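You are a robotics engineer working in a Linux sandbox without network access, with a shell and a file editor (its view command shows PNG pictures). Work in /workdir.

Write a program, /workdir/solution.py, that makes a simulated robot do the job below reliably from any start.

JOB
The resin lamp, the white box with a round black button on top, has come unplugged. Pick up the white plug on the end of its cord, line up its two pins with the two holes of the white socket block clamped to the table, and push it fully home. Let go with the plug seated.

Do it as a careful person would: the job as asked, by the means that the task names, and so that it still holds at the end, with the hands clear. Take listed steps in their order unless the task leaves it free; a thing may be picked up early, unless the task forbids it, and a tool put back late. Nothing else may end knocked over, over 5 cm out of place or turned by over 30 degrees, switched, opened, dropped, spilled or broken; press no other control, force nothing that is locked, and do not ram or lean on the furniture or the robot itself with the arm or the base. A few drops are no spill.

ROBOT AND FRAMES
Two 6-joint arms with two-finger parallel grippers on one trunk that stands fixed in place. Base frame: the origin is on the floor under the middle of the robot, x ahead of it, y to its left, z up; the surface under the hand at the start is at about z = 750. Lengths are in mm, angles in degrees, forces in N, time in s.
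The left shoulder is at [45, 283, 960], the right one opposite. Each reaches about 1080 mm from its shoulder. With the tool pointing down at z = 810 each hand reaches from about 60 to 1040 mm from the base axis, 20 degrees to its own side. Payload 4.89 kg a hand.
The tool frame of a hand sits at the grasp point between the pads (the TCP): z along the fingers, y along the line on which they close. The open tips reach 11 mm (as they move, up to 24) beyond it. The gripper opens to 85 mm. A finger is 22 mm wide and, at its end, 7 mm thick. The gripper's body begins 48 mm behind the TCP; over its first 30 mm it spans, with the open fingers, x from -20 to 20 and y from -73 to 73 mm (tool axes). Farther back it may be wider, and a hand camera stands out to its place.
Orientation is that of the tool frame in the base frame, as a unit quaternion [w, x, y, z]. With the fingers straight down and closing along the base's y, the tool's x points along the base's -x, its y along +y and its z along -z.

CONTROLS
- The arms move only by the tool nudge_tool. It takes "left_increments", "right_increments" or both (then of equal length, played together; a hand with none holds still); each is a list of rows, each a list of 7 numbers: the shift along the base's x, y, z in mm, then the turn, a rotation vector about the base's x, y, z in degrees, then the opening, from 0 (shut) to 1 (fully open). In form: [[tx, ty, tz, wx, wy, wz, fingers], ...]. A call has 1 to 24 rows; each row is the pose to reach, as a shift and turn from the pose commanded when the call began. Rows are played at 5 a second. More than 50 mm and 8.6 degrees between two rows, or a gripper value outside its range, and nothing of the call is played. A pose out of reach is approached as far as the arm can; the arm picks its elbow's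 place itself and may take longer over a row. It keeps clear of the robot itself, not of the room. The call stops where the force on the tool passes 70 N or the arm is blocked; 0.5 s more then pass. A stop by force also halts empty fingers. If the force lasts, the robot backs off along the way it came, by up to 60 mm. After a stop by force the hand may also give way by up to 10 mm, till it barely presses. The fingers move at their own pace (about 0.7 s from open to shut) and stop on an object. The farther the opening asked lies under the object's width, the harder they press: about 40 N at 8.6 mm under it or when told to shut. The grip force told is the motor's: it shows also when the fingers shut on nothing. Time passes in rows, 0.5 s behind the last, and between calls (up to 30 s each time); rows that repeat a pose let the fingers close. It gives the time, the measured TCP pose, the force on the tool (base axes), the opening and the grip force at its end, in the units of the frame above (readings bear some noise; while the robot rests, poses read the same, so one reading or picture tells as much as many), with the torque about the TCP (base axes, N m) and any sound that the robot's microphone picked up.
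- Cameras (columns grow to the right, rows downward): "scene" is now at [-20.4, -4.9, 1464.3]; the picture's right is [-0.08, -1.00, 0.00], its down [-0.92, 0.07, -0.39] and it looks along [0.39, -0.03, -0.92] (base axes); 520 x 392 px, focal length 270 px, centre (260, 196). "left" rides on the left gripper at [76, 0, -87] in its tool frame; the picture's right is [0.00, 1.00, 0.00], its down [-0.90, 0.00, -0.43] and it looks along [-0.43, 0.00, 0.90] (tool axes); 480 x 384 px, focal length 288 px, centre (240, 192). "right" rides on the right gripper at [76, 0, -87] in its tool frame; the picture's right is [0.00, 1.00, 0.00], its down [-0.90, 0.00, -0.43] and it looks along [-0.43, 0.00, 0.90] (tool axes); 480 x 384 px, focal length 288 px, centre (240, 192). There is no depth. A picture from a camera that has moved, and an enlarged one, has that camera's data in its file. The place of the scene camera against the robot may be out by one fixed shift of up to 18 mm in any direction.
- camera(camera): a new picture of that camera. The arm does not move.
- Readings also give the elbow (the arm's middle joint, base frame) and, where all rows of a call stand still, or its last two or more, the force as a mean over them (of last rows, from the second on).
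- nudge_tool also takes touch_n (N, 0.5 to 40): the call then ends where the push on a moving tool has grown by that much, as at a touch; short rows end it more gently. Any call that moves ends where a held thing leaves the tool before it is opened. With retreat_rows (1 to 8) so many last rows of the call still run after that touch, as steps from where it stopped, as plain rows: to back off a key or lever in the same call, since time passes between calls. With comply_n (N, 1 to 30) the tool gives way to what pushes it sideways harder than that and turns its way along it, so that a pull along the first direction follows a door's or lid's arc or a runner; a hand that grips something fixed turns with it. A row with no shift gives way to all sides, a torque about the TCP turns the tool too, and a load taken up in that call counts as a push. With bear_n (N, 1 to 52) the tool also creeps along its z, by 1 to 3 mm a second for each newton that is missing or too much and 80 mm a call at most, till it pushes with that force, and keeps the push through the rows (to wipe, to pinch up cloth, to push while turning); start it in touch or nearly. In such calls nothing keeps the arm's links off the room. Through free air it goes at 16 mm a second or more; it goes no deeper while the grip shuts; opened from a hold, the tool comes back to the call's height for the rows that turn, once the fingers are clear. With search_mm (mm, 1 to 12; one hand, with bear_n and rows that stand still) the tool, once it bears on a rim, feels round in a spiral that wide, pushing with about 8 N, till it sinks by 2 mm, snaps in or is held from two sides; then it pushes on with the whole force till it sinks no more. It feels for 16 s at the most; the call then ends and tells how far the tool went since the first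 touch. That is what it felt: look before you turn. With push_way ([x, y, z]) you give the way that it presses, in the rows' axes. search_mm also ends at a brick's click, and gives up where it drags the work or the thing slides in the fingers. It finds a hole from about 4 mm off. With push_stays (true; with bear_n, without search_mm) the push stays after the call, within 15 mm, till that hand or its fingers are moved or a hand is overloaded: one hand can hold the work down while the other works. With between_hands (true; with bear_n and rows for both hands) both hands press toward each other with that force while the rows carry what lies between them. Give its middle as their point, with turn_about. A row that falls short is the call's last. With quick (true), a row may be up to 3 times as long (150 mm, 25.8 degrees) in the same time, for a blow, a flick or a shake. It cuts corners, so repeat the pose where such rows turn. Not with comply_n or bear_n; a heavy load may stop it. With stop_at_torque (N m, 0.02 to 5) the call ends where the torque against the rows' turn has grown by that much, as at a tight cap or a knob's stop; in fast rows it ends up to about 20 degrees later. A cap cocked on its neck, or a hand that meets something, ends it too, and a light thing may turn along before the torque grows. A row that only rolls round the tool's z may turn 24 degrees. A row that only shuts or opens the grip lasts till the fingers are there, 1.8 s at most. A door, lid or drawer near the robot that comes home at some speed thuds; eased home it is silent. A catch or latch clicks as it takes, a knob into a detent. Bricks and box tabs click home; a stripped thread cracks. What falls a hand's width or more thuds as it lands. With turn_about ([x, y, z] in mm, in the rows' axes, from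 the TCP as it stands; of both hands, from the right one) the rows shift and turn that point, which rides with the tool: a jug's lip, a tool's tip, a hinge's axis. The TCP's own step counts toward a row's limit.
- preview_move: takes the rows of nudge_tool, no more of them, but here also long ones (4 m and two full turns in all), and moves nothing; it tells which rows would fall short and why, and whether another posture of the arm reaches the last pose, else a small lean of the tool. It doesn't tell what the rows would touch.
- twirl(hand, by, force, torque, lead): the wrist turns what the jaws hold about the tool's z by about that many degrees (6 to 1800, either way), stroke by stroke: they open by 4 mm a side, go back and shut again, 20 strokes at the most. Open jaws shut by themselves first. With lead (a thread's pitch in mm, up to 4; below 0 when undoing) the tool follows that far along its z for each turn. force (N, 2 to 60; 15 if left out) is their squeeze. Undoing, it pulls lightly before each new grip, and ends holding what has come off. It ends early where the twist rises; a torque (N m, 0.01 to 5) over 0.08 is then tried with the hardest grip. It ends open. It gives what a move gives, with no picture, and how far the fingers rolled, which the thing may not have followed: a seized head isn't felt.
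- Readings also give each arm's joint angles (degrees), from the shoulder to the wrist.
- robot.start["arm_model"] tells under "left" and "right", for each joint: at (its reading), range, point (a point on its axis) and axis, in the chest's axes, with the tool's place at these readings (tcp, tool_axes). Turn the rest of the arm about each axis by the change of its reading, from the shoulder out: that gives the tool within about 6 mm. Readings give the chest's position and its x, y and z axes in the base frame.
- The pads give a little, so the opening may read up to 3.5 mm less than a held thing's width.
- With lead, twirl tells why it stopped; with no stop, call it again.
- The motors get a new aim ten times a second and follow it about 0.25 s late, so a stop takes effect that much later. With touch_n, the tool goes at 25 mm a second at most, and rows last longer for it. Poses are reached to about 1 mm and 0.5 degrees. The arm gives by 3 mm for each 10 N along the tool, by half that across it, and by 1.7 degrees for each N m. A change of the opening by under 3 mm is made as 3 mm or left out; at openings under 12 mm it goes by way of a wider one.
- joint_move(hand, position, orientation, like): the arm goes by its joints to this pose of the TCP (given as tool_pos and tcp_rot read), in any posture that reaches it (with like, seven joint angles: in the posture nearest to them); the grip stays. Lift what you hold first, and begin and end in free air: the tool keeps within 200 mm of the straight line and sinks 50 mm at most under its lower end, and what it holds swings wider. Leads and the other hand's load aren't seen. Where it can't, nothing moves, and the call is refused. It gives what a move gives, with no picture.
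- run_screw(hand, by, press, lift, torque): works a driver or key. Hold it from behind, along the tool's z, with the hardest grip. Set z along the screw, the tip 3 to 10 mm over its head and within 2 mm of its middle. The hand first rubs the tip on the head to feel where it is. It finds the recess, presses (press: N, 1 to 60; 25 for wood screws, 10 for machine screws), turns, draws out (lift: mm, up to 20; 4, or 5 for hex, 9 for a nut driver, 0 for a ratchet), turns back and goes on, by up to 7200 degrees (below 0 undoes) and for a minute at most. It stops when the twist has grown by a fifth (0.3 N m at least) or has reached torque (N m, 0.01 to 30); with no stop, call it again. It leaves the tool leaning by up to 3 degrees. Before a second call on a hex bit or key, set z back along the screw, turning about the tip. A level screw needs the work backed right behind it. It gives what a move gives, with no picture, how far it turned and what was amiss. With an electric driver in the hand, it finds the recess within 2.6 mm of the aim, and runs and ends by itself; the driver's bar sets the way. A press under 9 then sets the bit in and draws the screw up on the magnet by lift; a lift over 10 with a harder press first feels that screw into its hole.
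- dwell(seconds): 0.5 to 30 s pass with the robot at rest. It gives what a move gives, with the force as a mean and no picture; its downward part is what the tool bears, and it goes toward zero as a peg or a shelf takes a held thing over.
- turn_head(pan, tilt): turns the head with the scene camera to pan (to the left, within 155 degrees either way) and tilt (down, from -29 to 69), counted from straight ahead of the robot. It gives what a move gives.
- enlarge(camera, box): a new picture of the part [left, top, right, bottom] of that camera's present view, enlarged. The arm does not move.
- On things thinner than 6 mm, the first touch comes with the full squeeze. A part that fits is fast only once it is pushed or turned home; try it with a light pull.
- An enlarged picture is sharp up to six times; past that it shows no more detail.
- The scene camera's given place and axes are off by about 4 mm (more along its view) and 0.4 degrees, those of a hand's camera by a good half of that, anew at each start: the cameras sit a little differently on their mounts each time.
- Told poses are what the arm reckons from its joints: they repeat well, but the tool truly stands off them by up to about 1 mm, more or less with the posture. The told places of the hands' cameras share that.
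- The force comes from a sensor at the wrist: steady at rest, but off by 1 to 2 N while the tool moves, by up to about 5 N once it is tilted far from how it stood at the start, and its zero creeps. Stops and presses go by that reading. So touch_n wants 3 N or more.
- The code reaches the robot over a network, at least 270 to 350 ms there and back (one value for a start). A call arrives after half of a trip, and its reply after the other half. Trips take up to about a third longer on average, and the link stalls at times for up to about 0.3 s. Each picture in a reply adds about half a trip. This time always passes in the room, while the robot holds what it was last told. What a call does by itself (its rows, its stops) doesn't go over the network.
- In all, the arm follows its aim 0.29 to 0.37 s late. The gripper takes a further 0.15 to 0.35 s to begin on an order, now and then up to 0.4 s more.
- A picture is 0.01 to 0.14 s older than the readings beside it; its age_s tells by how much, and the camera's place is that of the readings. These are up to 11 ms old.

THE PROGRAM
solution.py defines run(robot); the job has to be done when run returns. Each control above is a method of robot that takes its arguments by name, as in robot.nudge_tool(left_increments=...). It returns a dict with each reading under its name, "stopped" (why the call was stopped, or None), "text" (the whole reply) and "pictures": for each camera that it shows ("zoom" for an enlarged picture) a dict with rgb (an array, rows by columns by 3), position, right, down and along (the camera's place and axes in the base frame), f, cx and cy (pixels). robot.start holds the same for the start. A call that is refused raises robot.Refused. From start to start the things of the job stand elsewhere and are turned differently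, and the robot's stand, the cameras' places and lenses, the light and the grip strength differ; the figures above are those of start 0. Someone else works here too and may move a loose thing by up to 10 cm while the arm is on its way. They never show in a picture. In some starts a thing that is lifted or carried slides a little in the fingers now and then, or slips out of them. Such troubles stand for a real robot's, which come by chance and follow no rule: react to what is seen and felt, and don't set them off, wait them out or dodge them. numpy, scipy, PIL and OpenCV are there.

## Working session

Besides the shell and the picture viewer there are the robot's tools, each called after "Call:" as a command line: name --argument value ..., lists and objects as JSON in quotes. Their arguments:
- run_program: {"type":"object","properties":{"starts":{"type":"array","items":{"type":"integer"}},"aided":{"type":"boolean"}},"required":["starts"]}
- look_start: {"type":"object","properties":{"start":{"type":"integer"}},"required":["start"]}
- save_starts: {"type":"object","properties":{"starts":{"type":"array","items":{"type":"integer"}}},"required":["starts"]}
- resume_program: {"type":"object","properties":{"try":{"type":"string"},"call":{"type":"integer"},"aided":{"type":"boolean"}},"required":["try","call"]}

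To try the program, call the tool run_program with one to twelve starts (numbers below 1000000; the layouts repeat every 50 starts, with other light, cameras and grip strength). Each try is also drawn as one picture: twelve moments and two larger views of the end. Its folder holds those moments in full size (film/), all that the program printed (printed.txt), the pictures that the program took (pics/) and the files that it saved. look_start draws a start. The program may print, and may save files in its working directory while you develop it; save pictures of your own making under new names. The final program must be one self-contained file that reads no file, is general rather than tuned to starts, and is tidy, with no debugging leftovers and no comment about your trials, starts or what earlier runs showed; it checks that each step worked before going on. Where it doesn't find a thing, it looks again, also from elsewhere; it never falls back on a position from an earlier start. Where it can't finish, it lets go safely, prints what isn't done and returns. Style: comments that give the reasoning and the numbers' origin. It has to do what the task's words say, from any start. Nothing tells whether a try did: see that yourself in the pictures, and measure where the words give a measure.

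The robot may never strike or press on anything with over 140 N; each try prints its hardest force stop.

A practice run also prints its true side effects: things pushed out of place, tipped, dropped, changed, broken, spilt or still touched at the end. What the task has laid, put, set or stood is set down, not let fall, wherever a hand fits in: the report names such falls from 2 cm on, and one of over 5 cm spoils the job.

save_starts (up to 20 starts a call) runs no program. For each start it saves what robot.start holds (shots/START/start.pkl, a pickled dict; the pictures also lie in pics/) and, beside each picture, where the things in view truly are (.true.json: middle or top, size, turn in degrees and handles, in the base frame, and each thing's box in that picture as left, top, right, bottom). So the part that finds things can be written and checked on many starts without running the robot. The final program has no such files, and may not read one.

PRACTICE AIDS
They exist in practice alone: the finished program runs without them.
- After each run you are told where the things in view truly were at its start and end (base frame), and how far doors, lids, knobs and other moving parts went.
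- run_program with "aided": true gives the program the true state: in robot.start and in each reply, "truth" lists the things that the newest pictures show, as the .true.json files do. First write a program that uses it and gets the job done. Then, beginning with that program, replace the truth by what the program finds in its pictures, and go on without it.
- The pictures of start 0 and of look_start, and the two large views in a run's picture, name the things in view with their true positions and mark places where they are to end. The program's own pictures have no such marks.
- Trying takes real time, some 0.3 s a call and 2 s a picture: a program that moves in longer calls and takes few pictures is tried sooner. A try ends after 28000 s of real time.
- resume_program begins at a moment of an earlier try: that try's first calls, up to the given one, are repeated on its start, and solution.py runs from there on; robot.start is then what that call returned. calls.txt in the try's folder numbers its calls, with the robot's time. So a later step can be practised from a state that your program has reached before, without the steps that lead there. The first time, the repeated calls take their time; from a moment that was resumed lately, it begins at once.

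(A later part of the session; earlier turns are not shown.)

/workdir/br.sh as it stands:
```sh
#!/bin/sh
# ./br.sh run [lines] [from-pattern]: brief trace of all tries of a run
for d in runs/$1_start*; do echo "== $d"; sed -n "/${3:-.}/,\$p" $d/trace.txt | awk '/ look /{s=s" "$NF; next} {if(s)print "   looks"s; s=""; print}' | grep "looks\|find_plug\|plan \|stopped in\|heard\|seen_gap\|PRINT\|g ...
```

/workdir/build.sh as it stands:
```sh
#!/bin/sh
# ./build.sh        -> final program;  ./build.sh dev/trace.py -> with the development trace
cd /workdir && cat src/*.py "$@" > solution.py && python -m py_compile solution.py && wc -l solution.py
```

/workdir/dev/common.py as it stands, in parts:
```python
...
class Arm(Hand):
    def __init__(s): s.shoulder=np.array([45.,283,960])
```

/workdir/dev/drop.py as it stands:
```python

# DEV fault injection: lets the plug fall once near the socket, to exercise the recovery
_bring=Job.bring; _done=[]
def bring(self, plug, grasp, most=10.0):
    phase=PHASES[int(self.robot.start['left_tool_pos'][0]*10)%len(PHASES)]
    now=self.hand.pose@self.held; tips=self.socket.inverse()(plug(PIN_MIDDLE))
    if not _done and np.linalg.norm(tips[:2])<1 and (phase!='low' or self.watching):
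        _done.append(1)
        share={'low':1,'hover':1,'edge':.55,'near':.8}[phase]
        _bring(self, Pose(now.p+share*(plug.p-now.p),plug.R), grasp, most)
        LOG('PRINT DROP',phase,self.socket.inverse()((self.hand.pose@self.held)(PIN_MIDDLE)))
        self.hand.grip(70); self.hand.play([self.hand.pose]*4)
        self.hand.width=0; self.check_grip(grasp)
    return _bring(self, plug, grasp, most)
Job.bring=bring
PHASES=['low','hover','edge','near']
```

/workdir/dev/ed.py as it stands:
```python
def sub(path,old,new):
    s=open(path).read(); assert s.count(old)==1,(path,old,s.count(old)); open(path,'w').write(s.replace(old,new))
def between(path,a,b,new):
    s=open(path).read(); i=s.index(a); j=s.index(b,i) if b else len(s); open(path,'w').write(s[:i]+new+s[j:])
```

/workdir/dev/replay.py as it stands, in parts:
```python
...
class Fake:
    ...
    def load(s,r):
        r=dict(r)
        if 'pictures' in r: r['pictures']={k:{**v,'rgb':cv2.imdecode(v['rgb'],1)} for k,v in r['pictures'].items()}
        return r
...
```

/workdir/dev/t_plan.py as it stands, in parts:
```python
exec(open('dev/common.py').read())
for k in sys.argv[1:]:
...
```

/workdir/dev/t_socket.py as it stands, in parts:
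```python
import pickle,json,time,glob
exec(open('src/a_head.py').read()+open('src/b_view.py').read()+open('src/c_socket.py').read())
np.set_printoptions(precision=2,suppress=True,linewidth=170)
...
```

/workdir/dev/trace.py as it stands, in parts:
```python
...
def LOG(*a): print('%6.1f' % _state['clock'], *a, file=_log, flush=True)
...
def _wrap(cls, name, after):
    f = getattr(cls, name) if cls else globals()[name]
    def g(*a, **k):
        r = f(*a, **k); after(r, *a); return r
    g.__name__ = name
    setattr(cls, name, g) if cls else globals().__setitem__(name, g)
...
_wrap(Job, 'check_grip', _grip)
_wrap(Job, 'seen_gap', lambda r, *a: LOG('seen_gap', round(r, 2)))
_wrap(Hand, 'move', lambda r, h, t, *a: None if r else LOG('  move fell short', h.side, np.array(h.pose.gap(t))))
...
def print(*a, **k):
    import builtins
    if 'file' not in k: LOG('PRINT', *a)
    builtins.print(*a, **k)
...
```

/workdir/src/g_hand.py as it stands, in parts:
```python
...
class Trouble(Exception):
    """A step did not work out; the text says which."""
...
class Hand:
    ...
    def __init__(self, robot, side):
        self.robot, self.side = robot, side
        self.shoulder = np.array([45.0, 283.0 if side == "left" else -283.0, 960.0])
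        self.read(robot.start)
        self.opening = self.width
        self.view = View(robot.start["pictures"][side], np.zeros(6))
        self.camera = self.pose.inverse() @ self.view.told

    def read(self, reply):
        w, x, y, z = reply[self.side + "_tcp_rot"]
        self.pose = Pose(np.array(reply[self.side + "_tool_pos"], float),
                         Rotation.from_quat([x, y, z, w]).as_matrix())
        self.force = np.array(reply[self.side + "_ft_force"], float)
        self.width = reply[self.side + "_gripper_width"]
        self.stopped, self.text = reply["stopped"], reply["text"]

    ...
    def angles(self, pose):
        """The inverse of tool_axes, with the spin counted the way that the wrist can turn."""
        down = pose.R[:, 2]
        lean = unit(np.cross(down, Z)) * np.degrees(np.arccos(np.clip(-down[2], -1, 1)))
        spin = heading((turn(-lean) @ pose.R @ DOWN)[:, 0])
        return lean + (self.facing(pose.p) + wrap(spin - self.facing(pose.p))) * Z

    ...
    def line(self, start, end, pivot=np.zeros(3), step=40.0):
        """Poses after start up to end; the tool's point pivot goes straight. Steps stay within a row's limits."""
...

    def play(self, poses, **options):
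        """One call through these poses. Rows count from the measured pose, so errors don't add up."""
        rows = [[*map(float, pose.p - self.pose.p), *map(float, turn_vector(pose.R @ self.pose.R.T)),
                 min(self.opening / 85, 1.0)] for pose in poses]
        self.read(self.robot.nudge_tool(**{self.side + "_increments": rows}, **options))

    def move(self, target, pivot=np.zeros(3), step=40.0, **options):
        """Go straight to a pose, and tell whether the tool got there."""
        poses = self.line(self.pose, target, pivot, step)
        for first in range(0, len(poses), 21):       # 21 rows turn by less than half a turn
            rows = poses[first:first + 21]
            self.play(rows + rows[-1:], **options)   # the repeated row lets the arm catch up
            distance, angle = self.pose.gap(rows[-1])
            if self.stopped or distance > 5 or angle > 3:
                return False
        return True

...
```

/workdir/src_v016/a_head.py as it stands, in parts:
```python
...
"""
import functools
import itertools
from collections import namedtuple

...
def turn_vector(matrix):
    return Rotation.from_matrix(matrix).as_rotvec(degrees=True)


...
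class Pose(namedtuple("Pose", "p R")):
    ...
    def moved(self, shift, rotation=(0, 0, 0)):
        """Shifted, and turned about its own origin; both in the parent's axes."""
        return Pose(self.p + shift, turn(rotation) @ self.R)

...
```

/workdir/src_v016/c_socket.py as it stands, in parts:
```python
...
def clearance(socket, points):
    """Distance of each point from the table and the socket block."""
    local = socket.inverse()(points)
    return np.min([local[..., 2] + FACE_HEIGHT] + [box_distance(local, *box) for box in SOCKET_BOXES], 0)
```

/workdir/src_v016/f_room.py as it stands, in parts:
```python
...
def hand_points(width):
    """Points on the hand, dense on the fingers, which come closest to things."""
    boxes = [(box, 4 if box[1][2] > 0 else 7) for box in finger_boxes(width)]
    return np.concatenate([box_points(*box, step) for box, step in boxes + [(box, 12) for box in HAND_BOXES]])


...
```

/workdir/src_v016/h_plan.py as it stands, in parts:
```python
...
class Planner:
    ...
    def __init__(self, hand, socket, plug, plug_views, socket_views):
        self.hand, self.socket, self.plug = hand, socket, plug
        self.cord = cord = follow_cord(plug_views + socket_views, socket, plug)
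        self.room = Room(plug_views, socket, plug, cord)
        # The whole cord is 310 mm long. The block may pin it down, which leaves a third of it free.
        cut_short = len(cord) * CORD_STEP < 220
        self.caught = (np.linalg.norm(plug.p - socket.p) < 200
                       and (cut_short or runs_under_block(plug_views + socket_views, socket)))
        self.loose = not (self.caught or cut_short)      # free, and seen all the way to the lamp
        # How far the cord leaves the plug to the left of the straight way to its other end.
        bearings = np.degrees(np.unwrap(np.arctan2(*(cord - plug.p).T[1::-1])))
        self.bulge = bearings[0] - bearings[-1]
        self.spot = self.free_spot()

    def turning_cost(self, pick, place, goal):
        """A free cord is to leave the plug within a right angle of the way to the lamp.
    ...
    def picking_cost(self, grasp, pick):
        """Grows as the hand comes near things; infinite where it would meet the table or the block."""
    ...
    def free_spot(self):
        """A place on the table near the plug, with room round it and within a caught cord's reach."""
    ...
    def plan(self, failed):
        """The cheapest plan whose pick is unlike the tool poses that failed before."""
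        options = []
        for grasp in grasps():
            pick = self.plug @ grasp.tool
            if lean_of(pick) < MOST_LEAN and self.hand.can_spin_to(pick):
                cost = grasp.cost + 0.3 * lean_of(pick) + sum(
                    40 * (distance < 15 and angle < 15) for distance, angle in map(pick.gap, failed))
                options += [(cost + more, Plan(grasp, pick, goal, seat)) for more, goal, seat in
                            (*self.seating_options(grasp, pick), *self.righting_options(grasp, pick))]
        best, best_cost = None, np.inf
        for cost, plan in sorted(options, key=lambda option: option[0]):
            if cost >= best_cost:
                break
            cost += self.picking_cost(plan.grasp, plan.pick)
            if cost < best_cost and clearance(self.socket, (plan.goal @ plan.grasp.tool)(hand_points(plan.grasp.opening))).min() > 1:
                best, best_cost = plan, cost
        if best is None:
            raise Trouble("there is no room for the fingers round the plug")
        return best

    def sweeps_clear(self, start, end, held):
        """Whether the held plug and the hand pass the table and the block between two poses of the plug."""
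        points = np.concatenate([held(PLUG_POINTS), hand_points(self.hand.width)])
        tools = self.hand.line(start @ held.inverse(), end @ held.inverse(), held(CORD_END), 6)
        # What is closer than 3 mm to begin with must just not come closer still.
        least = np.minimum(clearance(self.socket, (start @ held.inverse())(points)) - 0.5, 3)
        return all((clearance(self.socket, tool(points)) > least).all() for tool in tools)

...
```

```bash
cd /workdir && python - <<'E'
exec(open('dev/ed.py').read())
between('src/g_hand.py','    def play(self, poses, **options):','    def move(self','''    def rows(self, poses):
        """A call's rows for these poses. They count from the measured pose, so errors don't add up."""
        return {self.side + "_increments": [
            [*map(float, pose.p - self.pose.p), *map(float, turn_vector(pose.R @ self.pose.R.T)),
             min(self.opening / 85, 1.0)] for pose in poses]}

    def play(self, poses, **options):
        self.read(self.robot.nudge_tool(**self.rows(poses), **options))

    def can_reach(self, target):
        """Whether the arm gets to a pose from above: near the trunk it cannot lean every way."""
        before = target.moved(-60 * target.R[:, 2])
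        # Every sixth pose of the way makes sure that the wrist is turned the right way round.
        way = self.line(self.pose, before.moved(100 * Z))[::-6][::-1]
        return "short" not in self.robot.preview_move(**self.rows([*way, before, target]))["text"]

''')
between('src/h_plan.py','        best, best_cost = None, np.inf','    def sweeps_clear','''        # Best first: the dearer checks are made only on an option that still leads the queue.
        queue = [(cost, number, False, plan) for number, (cost, plan) in enumerate(options)]
        heapq.heapify(queue)
        while queue and queue[0][0] < np.inf:
            cost, number, priced, plan = heapq.heappop(queue)
            place = plan.goal @ plan.grasp.tool
            if not priced:
                heapq.heappush(queue, (cost + self.picking_cost(plan.grasp, plan.pick), number, True, plan))
            elif (clearance(self.socket, place(hand_points(plan.grasp.opening))).min() > 1
                  and self.in_reach(plan.pick.moved(-5 * Z)) and self.in_reach(place.moved(-12 * Z))):
                return plan
        raise Trouble("there is no room for the hand round the plug")

    def in_reach(self, tool):
        """Ask the robot, unless a pose much like this one was out of its reach."""
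        if any(np.linalg.norm(tool.p - other.p) < 30 and tool.R[:, 2] @ other.R[:, 2] > 0.995
               for other in self.out_of_reach):
            return False
        if not self.hand.can_reach(tool):
            self.out_of_reach.append(tool)
            return False
        return True

''')
sub('src/h_plan.py','''        self.spot = self.free_spot()
''','''        self.spot = self.free_spot()
        self.out_of_reach = []
''')
sub('src/a_head.py','import functools\n','import functools\nimport heapq\n')
sub('dev/common.py','''    def __init__(s): s.shoulder=np.array([45.,283,960])''','''    def __init__(s): s.shoulder=np.array([45.,283,960])
    def can_reach(s,t): return True''')
sub('dev/trace.py',"_wrap(Job, 'seen_gap'","_wrap(Hand, 'can_reach', lambda r, h, t: None if r else LOG('  PRINT out of reach', t.p, h.angles(t)))\n_wrap(Job, 'seen_gap'")
E
python dev/t_plan.py 0 5 19; ./build.sh dev/trace.py dev/drop.py
```

```text
0 [158. -21. -12.] hd -123 [ 0. -1.] C w 36.0 58.0 cost 0 0 tips [ 0.  0. -6.] pick [  1.   0. -33.] place [  -0.    0. -180.] cord 0 True t 1.8 0.1
5 [ 47. -82. -17.] hd -91 [-32.   1.] F w 40.0 48.0 cost 24 19 tips [19.  0. -1.] pick [-17. -33. -96.] place [15. -0. 90.] cord 0 True t 3.6 0.3
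19 [198. -73. -20.] hd 119 [32. 18.] F w 36.0 58.0 cost 6 24 tips [ 0. -3. -5.] pick [  -5.    9. -151.] place [-0. 30.  0.] cord -180 True t 2.7 0.2
1375 solution.py
```

Call:
run_program --starts '[60,56,54,55,57,59]'

```text
start 60: the program ran to its end; ended at 280 s after 193 calls; force stops 0; side effects: none; picture: runs/020_start60/film.png
truly, at the start (base frame, mm): resin lamp plug middle [533.0, 42.0, 771.0], turned -165.0 degrees; socket middle [305.0, 60.0, 782.0], turned 90.0 degrees; resin lamp button middle [440.0, -140.0, 843.0], slid to -0.0 (shut 0.0, open 2.0); clay roller crank middle [634.0, 193.0, 874.0], turned to 0.0 degrees (shut 0.0, open 360.0); resin lamp middle [405.0, -190.0, 795.0], turned 90.0 degrees; back roller middle [606.0, 145.0, 855.0], turned to 0.0 degrees (shut 0.0, open 360.0); resin lamp drawer middle [442.0, -190.0, 774.0], slid to 0.0 (shut 0.0, open 100.0); resin pot lid middle [528.0, -309.0, 779.0], turned 90.0 degrees; resin pot middle [528.0, -309.0, 765.0], turned 90.0 degrees; rinsing cup middle [675.0, -272.0, 788.0], turned 90.0 degrees; green paint pot lid middle [551.0, -369.0, 779.0], turned 90.0 degrees; green paint pot middle [551.0, -369.0, 765.0], turned 90.0 degrees; sponge middle [615.0, -35.0, 766.0]; yellow clay ball middle [634.0, -350.0, 763.0]; banding wheel plate middle [385.0, -415.0, 800.0], turned to -0.0 degrees (shut 0.0, open 360.0); blue paint pot lid middle [522.0, -438.0, 779.0], turned 90.0 degrees
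truly, at the end (base frame, mm): resin lamp plug middle [305.0, 60.0, 796.0], turned 90.0 degrees; socket middle [305.0, 60.0, 782.0], turned 90.0 degrees; resin lamp cord middle [353.0, -8.0, 779.0]; paint brush middle [376.0, -585.0, 837.0], turned 90.0 degrees; paint brush middle [334.0, -600.0, 838.0], turned 91.0 degrees; paint brush middle [341.0, -556.0, 837.0], turned 90.0 degrees; resin lamp button middle [442.0, -140.0, 843.0], slid to -0.0 (shut 0.0, open 2.0); brush cup middle [350.0, -580.0, 795.0], turned 90.0 degrees; ball modelling tool middle [537.0, -684.0, 825.0], turned 116.0 degrees; resin lamp middle [406.0, -189.0, 795.0], turned 89.0 degrees; glass tool jar middle [540.0, -689.0, 809.0], turned 111.0 degrees; yellow paint pot lid middle [535.0, -550.0, 779.0], turned 90.0 degrees; resin lamp drawer middle [443.0, -190.0, 774.0], slid to 0.0 (shut 0.0, open 100.0); banding wheel plate middle [385.0, -415.0, 800.0], turned to -0.0 degrees (shut 0.0, open 360.0); yellow paint pot middle [535.0, -550.0, 765.0], turned 90.0 degrees; red paint pot lid middle [562.0, -492.0, 779.0], turned 90.0 degrees
truly, parts that move: resin lamp button slides from 0 (shut) to 2 (open) mm: -0 at the start, -0 to -0 on the way, -0 at the end; clay roller crank turns from 0 (shut) to 360 (open) degrees: 0 at the start, 0 to 0 on the way, 0 at the end; back roller turns from 0 (shut) to 360 (open) degrees: 0 at the start, 0 to 0 on the way, 0 at the end; resin lamp drawer slides from 0 (shut) to 100 (open) mm: 0 at the start, 0 to 0 on the way, 0 at the end; banding wheel plate turns from 0 (shut) to 360 (open) degrees: -0 at the start, -0 to -0 on the way, -0 at the end
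Starting over: the plug slipped out of the fingers.
The plug is home.

start 56: the program ran to its end; ended at 354 s after 215 calls; force stops 0; side effects: none; picture: runs/020_start56/film.png
truly, at the start (base frame, mm): resin lamp plug middle [523.0, -87.0, 771.0], turned -113.0 degrees; socket middle [255.0, 110.0, 782.0], turned 90.0 degrees; clay roller crank middle [584.0, 243.0, 874.0], turned to 0.0 degrees (shut 0.0, open 360.0); back roller middle [556.0, 195.0, 855.0], turned to 0.0 degrees (shut 0.0, open 360.0); resin lamp button middle [390.0, -90.0, 843.0], slid to -0.0 (shut 0.0, open 2.0); rinsing cup middle [625.0, -222.0, 788.0], turned 90.0 degrees; resin pot lid middle [478.0, -259.0, 779.0], turned 90.0 degrees; resin pot middle [478.0, -259.0, 765.0], turned 90.0 degrees; resin lamp drawer middle [392.0, -140.0, 774.0], slid to 0.0 (shut 0.0, open 100.0); resin lamp middle [355.0, -140.0, 795.0], turned 90.0 degrees; green paint pot lid middle [501.0, -319.0, 779.0], turned 90.0 degrees; yellow clay ball middle [584.0, -300.0, 763.0]; green paint pot middle [501.0, -319.0, 765.0], turned 90.0 degrees; sponge middle [565.0, 15.0, 766.0]; resin lamp cord middle [404.0, -12.0, 766.0]; clay disc middle [689.0, -271.0, 754.0], turned 90.0 degrees
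truly, at the end (base frame, mm): resin lamp plug middle [255.0, 110.0, 796.0], turned 90.0 degrees; socket middle [255.0, 110.0, 782.0], turned 90.0 degrees; resin lamp cord middle [325.0, 56.0, 777.0]; paint brush middle [326.0, -535.0, 837.0], turned 90.0 degrees; resin lamp button middle [390.0, -90.0, 843.0], slid to -0.0 (shut 0.0, open 2.0); ball modelling tool middle [487.0, -634.0, 825.0], turned 116.0 degrees; cone modelling tool middle [497.0, -627.0, 826.0], turned 129.0 degrees; paint brush middle [284.0, -550.0, 838.0], turned 91.0 degrees; paint brush middle [291.0, -506.0, 837.0], turned 90.0 degrees; glass tool jar middle [490.0, -639.0, 809.0], turned 111.0 degrees; resin lamp middle [355.0, -140.0, 795.0], turned 90.0 degrees; brush cup middle [300.0, -530.0, 795.0], turned 90.0 degrees; yellow paint pot lid middle [485.0, -500.0, 779.0], turned 90.0 degrees; back roller middle [556.0, 195.0, 855.0], turned to 0.0 degrees (shut 0.0, open 360.0); resin lamp drawer middle [392.0, -140.0, 774.0], slid to 0.0 (shut 0.0, open 100.0); small paint pot lid middle [404.0, -729.0, 760.0], turned 90.0 degrees
truly, parts that move: clay roller crank turns from 0 (shut) to 360 (open) degrees: 0 at the start, 0 to 0 on the way, 0 at the end; back roller turns from 0 (shut) to 360 (open) degrees: 0 at the start, 0 to 0 on the way, 0 at the end; resin lamp button slides from 0 (shut) to 2 (open) mm: -0 at the start, -0 to -0 on the way, -0 at the end; resin lamp drawer slides from 0 (shut) to 100 (open) mm: 0 at the start, 0 to 0 on the way, 0 at the end; banding wheel plate turns from 0 (shut) to 360 (open) degrees: -0 at the start, -0 to -0 on the way, -0 at the end
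Starting over: the plug slipped out of the fingers.
Starting over: there is no room for the hand round the plug.
The plug is home.

start 54: the program ran to its end; ended at 236 s after 137 calls; force stops 0; side effects: none; picture: runs/020_start54/film.png
truly, at the start (base frame, mm): resin lamp plug middle [418.0, 38.0, 772.0], turned 172.0 degrees; socket middle [355.0, 110.0, 782.0], turned 90.0 degrees; resin lamp button middle [490.0, -90.0, 843.0], slid to -0.0 (shut 0.0, open 2.0); sponge middle [665.0, 15.0, 766.0]; resin lamp middle [455.0, -140.0, 795.0], turned 90.0 degrees; resin lamp drawer middle [492.0, -140.0, 774.0], slid to 0.0 (shut 0.0, open 100.0); clay roller crank middle [684.0, 243.0, 874.0], turned to 0.0 degrees (shut 0.0, open 360.0); back roller middle [656.0, 195.0, 855.0], turned to 0.0 degrees (shut 0.0, open 360.0); rinsing cup middle [725.0, -222.0, 788.0], turned 90.0 degrees; resin pot lid middle [578.0, -259.0, 779.0], turned 90.0 degrees; resin pot middle [578.0, -259.0, 765.0], turned 90.0 degrees; pink polymer clay slab middle [790.0, 20.0, 754.0], turned 96.0 degrees; resin lamp cord middle [403.0, 43.0, 765.0]; green paint pot lid middle [601.0, -319.0, 779.0], turned 90.0 degrees; yellow clay ball middle [684.0, -300.0, 763.0]; green paint pot middle [601.0, -319.0, 765.0], turned 90.0 degrees
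truly, at the end (base frame, mm): resin lamp plug middle [355.0, 110.0, 796.0], turned 90.0 degrees; socket middle [355.0, 110.0, 782.0], turned 90.0 degrees; resin lamp cord middle [400.0, 48.0, 767.0]; paint brush middle [384.0, -550.0, 838.0], turned 91.0 degrees; resin lamp button middle [490.0, -90.0, 843.0], slid to -0.0 (shut 0.0, open 2.0); paint brush middle [426.0, -535.0, 837.0], turned 90.0 degrees; paint brush middle [391.0, -506.0, 837.0], turned 90.0 degrees; back roller middle [656.0, 195.0, 855.0], turned to 0.0 degrees (shut 0.0, open 360.0); resin lamp middle [455.0, -140.0, 795.0], turned 90.0 degrees; brush cup middle [400.0, -530.0, 795.0], turned 90.0 degrees; ball modelling tool middle [587.0, -634.0, 825.0], turned 116.0 degrees; clay roller crank middle [684.0, 243.0, 874.0], turned to 0.0 degrees (shut 0.0, open 360.0); sponge middle [665.0, 15.0, 766.0]; glass tool jar middle [590.0, -639.0, 809.0], turned 111.0 degrees; magenta clay pendant middle [381.0, -705.0, 755.0], turned 108.0 degrees; toothpick middle [345.0, -685.0, 751.0], turned 88.0 degrees
truly, parts that move: resin lamp button slides from 0 (shut) to 2 (open) mm: -0 at the start, -0 to -0 on the way, -0 at the end; resin lamp drawer slides from 0 (shut) to 100 (open) mm: 0 at the start, 0 to 0 on the way, 0 at the end; clay roller crank turns from 0 (shut) to 360 (open) degrees: 0 at the start, 0 to 0 on the way, 0 at the end; back roller turns from 0 (shut) to 360 (open) degrees: 0 at the start, 0 to 0 on the way, 0 at the end; banding wheel plate turns from 0 (shut) to 360 (open) degrees: -0 at the start, -0 to -0 on the way, -0 at the end
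Starting over: the plug slipped out of the fingers.
The plug is home.

start 55: the program ran to its end; ended at 218 s after 142 calls; force stops 0; side effects: none; picture: runs/020_start55/film.png
truly, at the start (base frame, mm): resin lamp plug middle [358.0, 28.0, 768.0], turned -91.0 degrees; socket middle [305.0, 110.0, 782.0], turned 90.0 degrees; resin lamp button middle [440.0, -90.0, 843.0], slid to -0.0 (shut 0.0, open 2.0); clay roller crank middle [634.0, 243.0, 874.0], turned to 0.0 degrees (shut 0.0, open 360.0); resin lamp middle [405.0, -140.0, 795.0], turned 90.0 degrees; resin lamp drawer middle [442.0, -140.0, 774.0], slid to 0.0 (shut 0.0, open 100.0); resin pot lid middle [528.0, -259.0, 779.0], turned 90.0 degrees; back roller middle [606.0, 195.0, 855.0], turned to 0.0 degrees (shut 0.0, open 360.0); sponge middle [615.0, 15.0, 766.0]; rinsing cup middle [675.0, -222.0, 788.0], turned 90.0 degrees; resin pot middle [528.0, -259.0, 765.0], turned 90.0 degrees; green paint pot lid middle [551.0, -319.0, 779.0], turned 90.0 degrees; yellow clay ball middle [634.0, -300.0, 763.0]; green paint pot middle [551.0, -319.0, 765.0], turned 90.0 degrees; pink polymer clay slab middle [740.0, 20.0, 754.0], turned 96.0 degrees; resin lamp cord middle [313.0, -3.0, 779.0]
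truly, at the end (base frame, mm): resin lamp plug middle [305.0, 110.0, 796.0], turned -90.0 degrees; socket middle [305.0, 110.0, 782.0], turned 90.0 degrees; resin lamp cord middle [309.0, 31.0, 808.0]; paint brush middle [376.0, -535.0, 837.0], turned 90.0 degrees; paint brush middle [334.0, -550.0, 838.0], turned 91.0 degrees; paint brush middle [341.0, -506.0, 837.0], turned 90.0 degrees; ball modelling tool middle [537.0, -634.0, 825.0], turned 116.0 degrees; cone modelling tool middle [547.0, -627.0, 826.0], turned 129.0 degrees; brush cup middle [350.0, -530.0, 795.0], turned 90.0 degrees; glass tool jar middle [540.0, -639.0, 809.0], turned 111.0 degrees; back roller middle [606.0, 195.0, 855.0], turned to 0.0 degrees (shut 0.0, open 360.0); yellow paint pot lid middle [535.0, -500.0, 779.0], turned 90.0 degrees; resin lamp middle [405.0, -140.0, 795.0], turned 90.0 degrees; short white cord middle [417.0, -705.0, 751.0]; small paint pot lid middle [454.0, -729.0, 760.0], turned 90.0 degrees; white cord middle [405.0, -717.0, 751.0]
truly, parts that move: resin lamp button slides from 0 (shut) to 2 (open) mm: -0 at the start, -0 to -0 on the way, -0 at the end; clay roller crank turns from 0 (shut) to 360 (open) degrees: 0 at the start, 0 to 0 on the way, 0 at the end; resin lamp drawer slides from 0 (shut) to 100 (open) mm: 0 at the start, 0 to 0 on the way, 0 at the end; back roller turns from 0 (shut) to 360 (open) degrees: 0 at the start, 0 to 0 on the way, 0 at the end; banding wheel plate turns from 0 (shut) to 360 (open) degrees: -0 at the start, -0 to -0 on the way, -0 at the end
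Starting over: the plug slipped out of the fingers.
The plug is home.

start 57: the program ran to its end; ended at 206 s after 111 calls; force stops 0; side effects: none; picture: runs/020_start57/film.png
truly, at the start (base frame, mm): resin lamp plug middle [417.0, -50.0, 771.0], turned 41.0 degrees; socket middle [305.0, 10.0, 782.0], turned 90.0 degrees; clay roller crank middle [634.0, 143.0, 874.0], turned to 0.0 degrees (shut 0.0, open 360.0); back roller middle [606.0, 95.0, 855.0], turned to 0.0 degrees (shut 0.0, open 360.0); resin lamp button middle [440.0, -190.0, 843.0], slid to -0.0 (shut 0.0, open 2.0); resin lamp middle [405.0, -240.0, 795.0], turned 90.0 degrees; resin lamp drawer middle [442.0, -240.0, 774.0], slid to 0.0 (shut 0.0, open 100.0); resin pot lid middle [528.0, -359.0, 779.0], turned 90.0 degrees; resin lamp cord middle [451.0, -91.0, 769.0]; resin pot middle [528.0, -359.0, 765.0], turned 90.0 degrees; rinsing cup middle [675.0, -322.0, 788.0], turned 90.0 degrees; sponge middle [615.0, -85.0, 766.0]; green paint pot lid middle [551.0, -419.0, 779.0], turned 90.0 degrees; green paint pot middle [551.0, -419.0, 765.0], turned 90.0 degrees; yellow clay ball middle [634.0, -400.0, 763.0]; banding wheel plate middle [385.0, -465.0, 800.0], turned to -0.0 degrees (shut 0.0, open 360.0)
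truly, at the end (base frame, mm): resin lamp plug middle [305.0, 10.0, 796.0], turned 90.0 degrees; socket middle [305.0, 10.0, 782.0], turned 90.0 degrees; resin lamp cord middle [378.0, -36.0, 782.0]; paint brush middle [376.0, -635.0, 837.0], turned 90.0 degrees; paint brush middle [341.0, -606.0, 837.0], turned 90.0 degrees; paint brush middle [334.0, -650.0, 838.0], turned 91.0 degrees; resin lamp button middle [443.0, -188.0, 843.0], slid to -0.0 (shut 0.0, open 2.0); brush cup middle [350.0, -630.0, 795.0], turned 90.0 degrees; resin lamp middle [407.0, -237.0, 795.0], turned 89.0 degrees; banding wheel plate middle [385.0, -465.0, 800.0], turned to -0.0 degrees (shut 0.0, open 360.0); ball modelling tool middle [537.0, -734.0, 825.0], turned 116.0 degrees; cone modelling tool middle [547.0, -727.0, 826.0], turned 129.0 degrees; yellow paint pot lid middle [535.0, -600.0, 779.0], turned 90.0 degrees; resin lamp drawer middle [444.0, -238.0, 774.0], slid to 0.0 (shut 0.0, open 100.0); blue paint pot lid middle [522.0, -488.0, 779.0], turned 90.0 degrees; glass tool jar middle [540.0, -739.0, 809.0], turned 111.0 degrees
truly, parts that move: clay roller crank turns from 0 (shut) to 360 (open) degrees: 0 at the start, 0 to 0 on the way, 0 at the end; back roller turns from 0 (shut) to 360 (open) degrees: 0 at the start, 0 to 0 on the way, 0 at the end; resin lamp button slides from 0 (shut) to 2 (open) mm: -0 at the start, -0 to -0 on the way, -0 at the end; resin lamp drawer slides from 0 (shut) to 100 (open) mm: 0 at the start, 0 to 0 on the way, 0 at the end; banding wheel plate turns from 0 (shut) to 360 (open) degrees: -0 at the start, -0 to -0 on the way, -0 at the end
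Starting over: the plug slipped out of the fingers.
The plug is home.

start 59: the program ran to its end; ended at 222 s after 130 calls; force stops 0; side effects: none; picture: runs/020_start59/film.png
truly, at the start (base frame, mm): resin lamp plug middle [544.0, -138.0, 771.0], turned 2.0 degrees; socket middle [305.0, 60.0, 782.0], turned 90.0 degrees; clay roller crank middle [634.0, 193.0, 874.0], turned to 0.0 degrees (shut 0.0, open 360.0); back roller middle [606.0, 145.0, 855.0], turned to 0.0 degrees (shut 0.0, open 360.0); resin pot lid middle [528.0, -309.0, 779.0], turned 90.0 degrees; resin lamp button middle [440.0, -140.0, 843.0], slid to -0.0 (shut 0.0, open 2.0); green paint pot lid middle [551.0, -369.0, 779.0], turned 90.0 degrees; green paint pot middle [551.0, -369.0, 765.0], turned 90.0 degrees; resin lamp middle [405.0, -190.0, 795.0], turned 90.0 degrees; blue paint pot lid middle [522.0, -438.0, 779.0], turned 90.0 degrees; rinsing cup middle [675.0, -272.0, 788.0], turned 90.0 degrees; banding wheel plate middle [385.0, -415.0, 800.0], turned to -0.0 degrees (shut 0.0, open 360.0); yellow clay ball middle [634.0, -350.0, 763.0]; resin lamp drawer middle [442.0, -190.0, 774.0], slid to 0.0 (shut 0.0, open 100.0); blue paint pot middle [522.0, -438.0, 765.0], turned 90.0 degrees; red paint pot lid middle [562.0, -492.0, 779.0], turned 90.0 degrees
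truly, at the end (base frame, mm): resin lamp plug middle [305.0, 60.0, 796.0], turned 90.0 degrees; socket middle [305.0, 60.0, 782.0], turned 90.0 degrees; resin lamp cord middle [378.0, -5.0, 792.0]; paint brush middle [376.0, -585.0, 837.0], turned 90.0 degrees; paint brush middle [334.0, -600.0, 838.0], turned 91.0 degrees; paint brush middle [341.0, -556.0, 837.0], turned 90.0 degrees; brush cup middle [350.0, -580.0, 795.0], turned 90.0 degrees; ball modelling tool middle [537.0, -684.0, 825.0], turned 116.0 degrees; resin lamp button middle [441.0, -142.0, 843.0], slid to -0.0 (shut 0.0, open 2.0); glass tool jar middle [540.0, -689.0, 809.0], turned 111.0 degrees; resin lamp middle [406.0, -192.0, 795.0], turned 89.0 degrees; yellow paint pot lid middle [535.0, -550.0, 779.0], turned 90.0 degrees; banding wheel plate middle [385.0, -415.0, 800.0], turned to -0.0 degrees (shut 0.0, open 360.0); yellow paint pot middle [535.0, -550.0, 765.0], turned 90.0 degrees; red paint pot lid middle [562.0, -492.0, 779.0], turned 90.0 degrees; blue paint pot lid middle [522.0, -438.0, 779.0], turned 90.0 degrees
truly, parts that move: clay roller crank turns from 0 (shut) to 360 (open) degrees: 0 at the start, 0 to 0 on the way, 0 at the end; back roller turns from 0 (shut) to 360 (open) degrees: 0 at the start, 0 to 0 on the way, 0 at the end; resin lamp button slides from 0 (shut) to 2 (open) mm: -0 at the start, -0 to -0 on the way, -0 at the end; banding wheel plate turns from 0 (shut) to 360 (open) degrees: -0 at the start, -0 to -0 on the way, -0 at the end; resin lamp drawer slides from 0 (shut) to 100 (open) mm: 0 at the start, 0 to 0 on the way, 0 at the end
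Starting over: the plug slipped out of the fingers.
The plug is home.
```

```bash
cd /workdir && ./br.sh 020 22 DROP
```

```text
== runs/020_start54
 102.3 PRINT DROP edge [12.6 -0.6 5.8]
 107.0 PRINT Starting over: the plug slipped out of the fingers.
 looks 0.51 0.75 0.67 0.62 0.5 0.45 0.52 0.51 0.35 0.47 0.58 0.57 0.61
 164.8 found [389.7 30.2 773.6] hd140.2 z[-28.7 -35.4] 0.93
 164.8 plan caught True 108 bulge -28 w 36.0 44.0 cost 18.0 42.4 tips [ 0. 3. -5.2] pick [ 18. -13.7 -130.1] place [ -0. 30. -180.] cord 0 True
 188.4 #108 l 5 {'touch_n': 14} [383.8 27.2 823.9] F [-0.9 2.0 -7.4] w 35.9 43.4 STOP5 touch
 215.3 #125 l 10 {'touch_n': 7} [363.5 111.0 837.1] F [0.4 3.1 2.3] w 35.9 43.7 STOP9 touch
 219.1 #128 l 8 {'bear_n': 40 } [363.6 110.6 822.6] F [-3.0 4.2 19.8] w 35.9 43.9 ['heard: snap']
 223.4 seen_gap 0.64
 223.4 PRINT The plug is home.
== runs/020_start55
 94.6 PRINT DROP hover [0.1 0.7 9.4]
 98.4 PRINT Starting over: the plug slipped out of the fingers.
 looks 0.67 0.62 0.42 0.57 0.49 0.36 0.54 0.51 0.58 0.7 0.78
 146.8 found [287.8 106.7 819.6] hd-73.5 z[ 35.1 -26.3] 0.85
 146.8 PRINT out of reach [304.9 86.8 816.6] [15. 0.1 90.4]
 146.8 plan caught False 300 bulge -80 w 40.0 62.0 cost 12.5 0.0 tips [-16. 0. -5.4] pick [ 16.2 33.1 -59.5] place [-15. -0.1 -89.6] cord -180 True
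 198.3 #130 l 10 {'touch_n': 7} [304.7 130.4 835.6] F [0.6 -2.7 -0.6] w 40.0 37.7 STOP9 touch
 202.1 #133 l 8 {'bear_n': 40 } [304.4 131.1 821.9] F [-8.2 2.3 37.1] w 40.0 37.3 ['heard: snap']
 206.2 seen_gap -0.11
 206.2 PRINT The plug is home.
== runs/020_start56
 112.9 PRINT DROP edge [40.3 -0.3 22.8]
 116.9 PRINT Starting over: the plug slipped out of the fingers.
 looks 0.55 0.64 1.0
 154.1 found [428.7 182. 775. ] hd31.2 z[48.3 5.1] 0.98
 154.1 PRINT out of reach [255.4 136.8 814.6] [-30. 0.2 -90.4]
 154.1 PRINT out of reach [411.3 187.7 799.3] [-12.4 -37.4 -20.5]
 154.1 PRINT out of reach [402.9 191.4 788.6] [-10.2 -28.2 -20. ]
 154.1 PRINT Starting over: there is no room for the hand round the plug.
 looks 1.0
 201.7 found [428.7 182.2 774.3] hd31.2 z[48.2 5.1] 0.98
 201.7 PRINT out of reach [255.4 136.8 814.6] [-30. 0.2 -90.4]
 201.7 PRINT out of reach [411.2 187.8 799.3] [-12.2 -37.5 -20.2]
 201.7 plan caught False 318 bulge 40 w 40.0 62.0 cost 17.0 19.2 tips [-16.1 0. -5. ] pick [ 4.3 28.9 16.5] place [-10.1 -28.3 -19.7] cord -110 False
 239.7 #154 l 8 {'touch_n': 5} [404.0 192.8 795.8] F [0.2 -0.3 1.2] w 39.9 31.6 STOP8 touch
 looks 0.93
 278.3 found [427.9 186.6 779. ] hd10.1 z[-2.3 16.1] 0.97
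 278.3 plan caught False 312 bulge 33 w 36.0 58.0 cost 0.0 0.0 tips [ 0. 0. -6.] pick [-16.3 -2.3 -79.8] place [-0. 0. -0.4] cord 0 True
 332.5 #203 l 10 {'touch_n': 7} [255.5 110.3 834.3] F [0.4 2.0 -2.0] w 36.0 31.8 STOP9 touch
 336.1 #206 l 8 {'bear_n': 40 } [255.8 110.1 822.0] F [-8.7 5.4 36.8] w 36.0 32.1 ['heard: snap']
 340.7 seen_gap -0.32
 340.7 PRINT The plug is home.
== runs/020_start57
 100.8 PRINT DROP hover [0.3 0.3 9.8]
 104.8 PRINT Starting over: the plug slipped out of the fingers.
 looks 0.5 0.92
 139.6 found [439.6 -29.2 780.5] hd29.7 z[ 5.1 -9.1] 0.97
 139.6 plan caught True 186 bulge -31 w 36.0 58.0 cost 0.0 4.9 tips [ 0. 0. -6.] pick [ 9.2 5.1 -60.3] place [ 0. -0. 0.1] cord 0 True
 184.9 #99 l 10 {'touch_n': 7} [304.4 10.4 835.0] F [0.1 -0.2 -1.3] w 36.0 41.7 STOP9 touch
 188.5 #102 l 8 {'bear_n': 40 } [304.8 10.0 822.5] F [-6.9 7.6 37.4] w 36.0 41.3 ['heard: snap']
 193.1 seen_gap -0.31
 193.1 PRINT The plug is home.
== runs/020_start59
 101.5 PRINT DROP edge [41.8 1. 33.9]
 105.2 PRINT Starting over: the plug slipped out of the fingers.
 looks 0.48 0.41 0.54 0.37 0.59 0.99
 147.0 found [490.1 55. 774.5] hd107.4 z[33.7 11.9] 0.96
 147.0 plan caught False 318 bulge 140 w 36.0 58.0 cost 6.0 0.0 tips [ 0. -3. -5.2] pick [-4.1 7.7 17.3] place [ 0.2 -30. 0.4] cord 0 True
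 201.8 #118 l 10 {'touch_n': 7} [296.5 59.4 833.6] F [-0.1 0.4 0.7] w 36.1 43.4 STOP10 touch
 205.6 #121 l 8 {'bear_n': 40 } [296.3 59.4 820.4] F [-0.5 6.7 38.2] w 36.1 43.3 ['heard: snap']
 209.4 seen_gap -0.24
 209.4 PRINT The plug is home.
== runs/020_start60
 107.8 PRINT DROP near [ 2.1 -6.3 15.7]
 111.8 PRINT Starting over: the plug slipped out of the fingers.
 looks 0.54 0.6 0.35 0.49 0.41 0.51 0.6 0.47 0.51 0.68 0.6
 160.0 found [329.1 35. 785.8] hd89.7 z[-1.8 13.2] 0.4
 looks 0.46 0.5 0.7 0.63 0.71 0.45 0.52 0.57 0.91
 212.6 found [333.8 69.3 815.6] hd-87.2 z[40.2 2.2] 0.87
 212.6 plan caught True 6 bulge 0 w 36.0 58.0 cost 2.0 0.0 tips [ 0. 1. -5.9] pick [ -1.9 34.5 -177.3] place [-0. 10. 0.1] cord 0 True
 259.7 #181 l 10 {'touch_n': 7} [306.6 59.8 836.3] F [0.6 0.4 0.7] w 36.0 41.6 STOP9 touch
 263.2 #184 l 8 {'bear_n': 40 } [306.8 59.1 823.2] F [-8.2 5.3 38.2] w 36.0 41.9 ['heard: snap']
 267.4 seen_gap -0.32
 267.4 PRINT The plug is home.
```

```bash
cd /workdir && python - <<'E'
import pickle,glob
for f in sorted(glob.glob('runs/020*/replies.pkl')):
  L=pickle.load(open(f,'rb')); last=None
  for n,kw,r in L:
    if r.get('left_tool_pos'): last=r
    if n=='preview_move' and 'short' in r['text']: print(f[5:17],last['left_tool_pos'],last['left_joint angles'],len(kw['left_increments']),[round(x[5]) for x in kw['left_increments']],r['text'][:330])
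E
```

```text
020_start55/ [353.8, 25.3, 955.0] [37.4, 3.9, 0.0, 114.6, 118.4, 89.8, -137.4] 9 [14, 56, 98, 139, -178, -136, -94, -94, -94] left hand would fall short: row 5, 6, 7, 8, 9 (row 5: joint 6 at its end (1 is at the shoulder); short by 8.0 mm and 143.0 degrees; another posture of the arm reaches the last pose)
020_start55/ [353.8, 25.3, 955.0] [37.4, 3.9, 0.0, 114.6, 118.4, 89.8, -137.4] 9 [14, 56, 98, 139, -178, -136, -94, -94, -94] left hand would fall short: row 5, 6, 7, 8, 9 (row 5: joint 6 at its end (1 is at the shoulder); short by 8.0 mm and 144.0 degrees; another posture of the arm reaches the last pose)
020_start55/ [353.8, 25.3, 955.0] [37.4, 3.9, 0.0, 114.6, 118.4, 89.8, -137.4] 8 [44, 88, 133, 177, -139, -95, -95, -95] left hand would fall short: row 5, 6, 7, 8 (row 5: joint 6 at its end (1 is at the shoulder); short by 7.0 mm and 106.0 degrees; another posture of the arm reaches the last pose)
020_start55/ [353.8, 25.3, 955.0] [37.4, 3.9, 0.0, 114.6, 118.4, 89.8, -137.4] 9 [26, 65, 103, 141, -175, -136, -98, -98, -98] left hand would fall short: row 5, 6, 7, 8, 9 (row 5: joint 6 at its end (1 is at the shoulder); short by 2.0 mm and 132.0 degrees; another posture of the arm reaches the last pose)
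020_start55/ [353.8, 25.3, 955.0] [37.4, 3.9, 0.0, 114.6, 118.4, 89.8, -137.4] 9 [33, 72, 110, 148, -167, -128, -89, -89, -89] left hand would fall short: row 5, 6, 7, 8, 9 (row 5: joint 6 at its end (1 is at the shoulder); short by 2.0 mm and 121.0 degrees; another posture of the arm reaches the last pose)
020_start55/ [289.2, 105.9, 955.5] [33.7, -11.4, 0.0, 128.6, 117.3, 89.9, -137.3] 9 [7, 49, 92, 134, 176, -140, -98, -98, -98] left hand would fall short: row 6, 7, 8, 9 (row 6: joint 6 at its end (1 is at the shoulder); short by 2.0 mm and 99.0 degrees; another posture of the arm reaches the last pose)
020_start56/ [429.8, 181.2, 955.3] [15.3, -2.8, 0.0, 121.4, 118.3, 90.3, -134.6] 4 [30, 58, 58, 58] left hand would fall short: row 4 (row 4: the arm would meet the robot's body; short by 62.0 mm and 0.0 degrees; no clear posture reaches the last pose from here; it does with the tool turned by [0.0, 13.0, -8.0] degrees about the base axes)
020_start56/ [429.8, 181.2, 955.3] [15.3, -2.8, 0.0, 121.4, 118.3, 90.3, -134.6] 6 [28, 61, 93, 123, 123, 123] left hand would fall short: row 5, 6 (row 5: the arm would meet the robot's body; short by 80.0 mm and 0.0 degrees; another posture of the arm reaches the last pose)
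020_start56/ [429.8, 181.2, 955.3] [15.3, -2.8, 0.0, 121.4, 118.3, 90.3, -134.6] 6 [24, 59, 93, 126, 126, 126] left hand would fall short: row 5 (row 5: the arm would meet the robot's body; short by 4.0 mm and 0.0 degrees; another posture of the arm reaches the last pose)
020_start56/ [429.7, 181.9, 954.4] [15.1, -2.8, 0.0, 121.6, 118.5, 90.3, -134.8] 4 [30, 58, 58, 58] left hand would fall short: row 4 (row 4: the arm would meet the robot's body; short by 62.0 mm and 0.0 degrees; no clear posture reaches the last pose from here; it does with the tool turned by [0.0, 13.0, -7.0] degrees about the base axes)
020_start56/ [429.7, 181.9, 954.4] [15.1, -2.8, 0.0, 121.6, 118.5, 90.3, -134.8] 6 [28, 61, 94, 124, 124, 124] left hand would fall short: row 5, 6 (row 5: the arm would meet the robot's body; short by 77.0 mm and 0.0 degrees; another posture of the arm reaches the last pose)
020_start59/ [545.7, -136.7, 955.1] [38.4, 35.9, 0.0, 70.0, 105.9, 89.9, -136.5] 8 [44, 88, 133, 177, -139, -95, -95, -95] left hand would fall short: row 5, 6, 7, 8 (row 5: joint 6 at its end (1 is at the shoulder); short by 17.0 mm and 102.0 degrees; another posture of the arm reaches the last pose)
020_start59/ [545.7, -136.7, 955.1] [38.4, 35.9, 0.0, 70.0, 105.9, 89.9, -136.5] 9 [14, 56, 98, 139, -178, -136, -94, -94, -94] left hand would fall short: row 5, 6, 7, 8, 9 (row 5: joint 6 at its end (1 is at the shoulder); short by 24.0 mm and 142.0 degrees; another posture of the arm reaches the last pose)
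020_start60/ [532.8, 39.2, 955.0] [26.1, 18.7, 0.0, 96.3, 115.2, 90.0, -135.3] 8 [42, 84, 126, 167, -150, -108, -108, -108] left hand would fall short: row 5, 6, 7, 8 (row 5: joint 6 at its end (1 is at the shoulder); short by 13.0 mm and 106.0 degrees; another posture of the arm reaches the last pose)
020_start60/ [532.8, 39.2, 955.0] [26.1, 18.7, 0.0, 96.3, 115.2, 90.0, -135.3] 9 [13, 53, 92, 131, 169, -145, -106, -106, -106] left hand would fall short: row 6, 7, 8, 9 (row 6: joint 6 at its end (1 is at the shoulder); short by 12.0 mm and 106.0 degrees; another posture of the arm reaches the last pose)
020_start60/ [532.8, 39.2, 955.0] [26.1, 18.7, 0.0, 96.3, 115.2, 90.0, -135.3] 9 [13, 53, 92, 131, 169, -145, -106, -106, -106] left hand would fall short: row 6, 7, 8, 9 (row 6: joint 6 at its end (1 is at the shoulder); short by 11.0 mm and 103.0 degrees; another posture of the arm reaches the last pose)
020_start60/ [532.8, 39.2, 955.0] [26.1, 18.7, 0.0, 96.3, 115.2, 90.0, -135.3] 8 [42, 84, 126, 167, -150, -108, -108, -108] left hand would fall short: row 5, 6, 7, 8 (row 5: joint 6 at its end (1 is at the shoulder); short by 12.0 mm and 103.0 degrees; another posture of the arm reaches the last pose)
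020_start60/ [532.8, 39.2, 955.0] [26.1, 18.7, 0.0, 96.3, 115.2, 90.0, -135.3] 8 [30, 74, 118, 163, -153, -108, -108, -108] left hand would fall short: row 5, 6, 7, 8 (row 5: joint 6 at its end (1 is at the shoulder); short by 12.0 mm and 103.0 degrees; another posture of the arm reaches the last pose)
020_start60/ [532.8, 39.2, 955.0] [26.1, 18.7, 0.0, 96.3, 115.2, 90.0, -135.3] 8 [42, 84, 126, 167, -150, -108, -108, -108] left hand would fall short: row 5, 6, 7, 8 (row 5: joint 6 at its end (1 is at the shoulder); short by 11.0 mm and 97.0 degrees; another posture of the arm reaches the last pose)
020_start60/ [532.8, 39.2, 955.0] [26.1, 18.7, 0.0, 96.3, 115.2, 90.0, -135.3] 8 [42, 84, 126, 167, -150, -108, -108, -108] left hand would fall short: row 5, 6, 7, 8 (row 5: joint 6 at its end (1 is at the shoulder); short by 12.0 mm and 100.0 degrees; another posture of the arm reaches the last pose)
020_start60/ [532.8, 39.2, 955.0] [26.1, 18.7, 0.0, 96.3, 115.2, 90.0, -135.3] 8 [30, 74, 118, 163, -153, -108, -108, -108] left hand would fall short: row 5, 6, 7, 8 (row 5: joint 6 at its end (1 is at the shoulder); short by 13.0 mm and 105.0 degrees; another posture of the arm reaches the last pose)
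```

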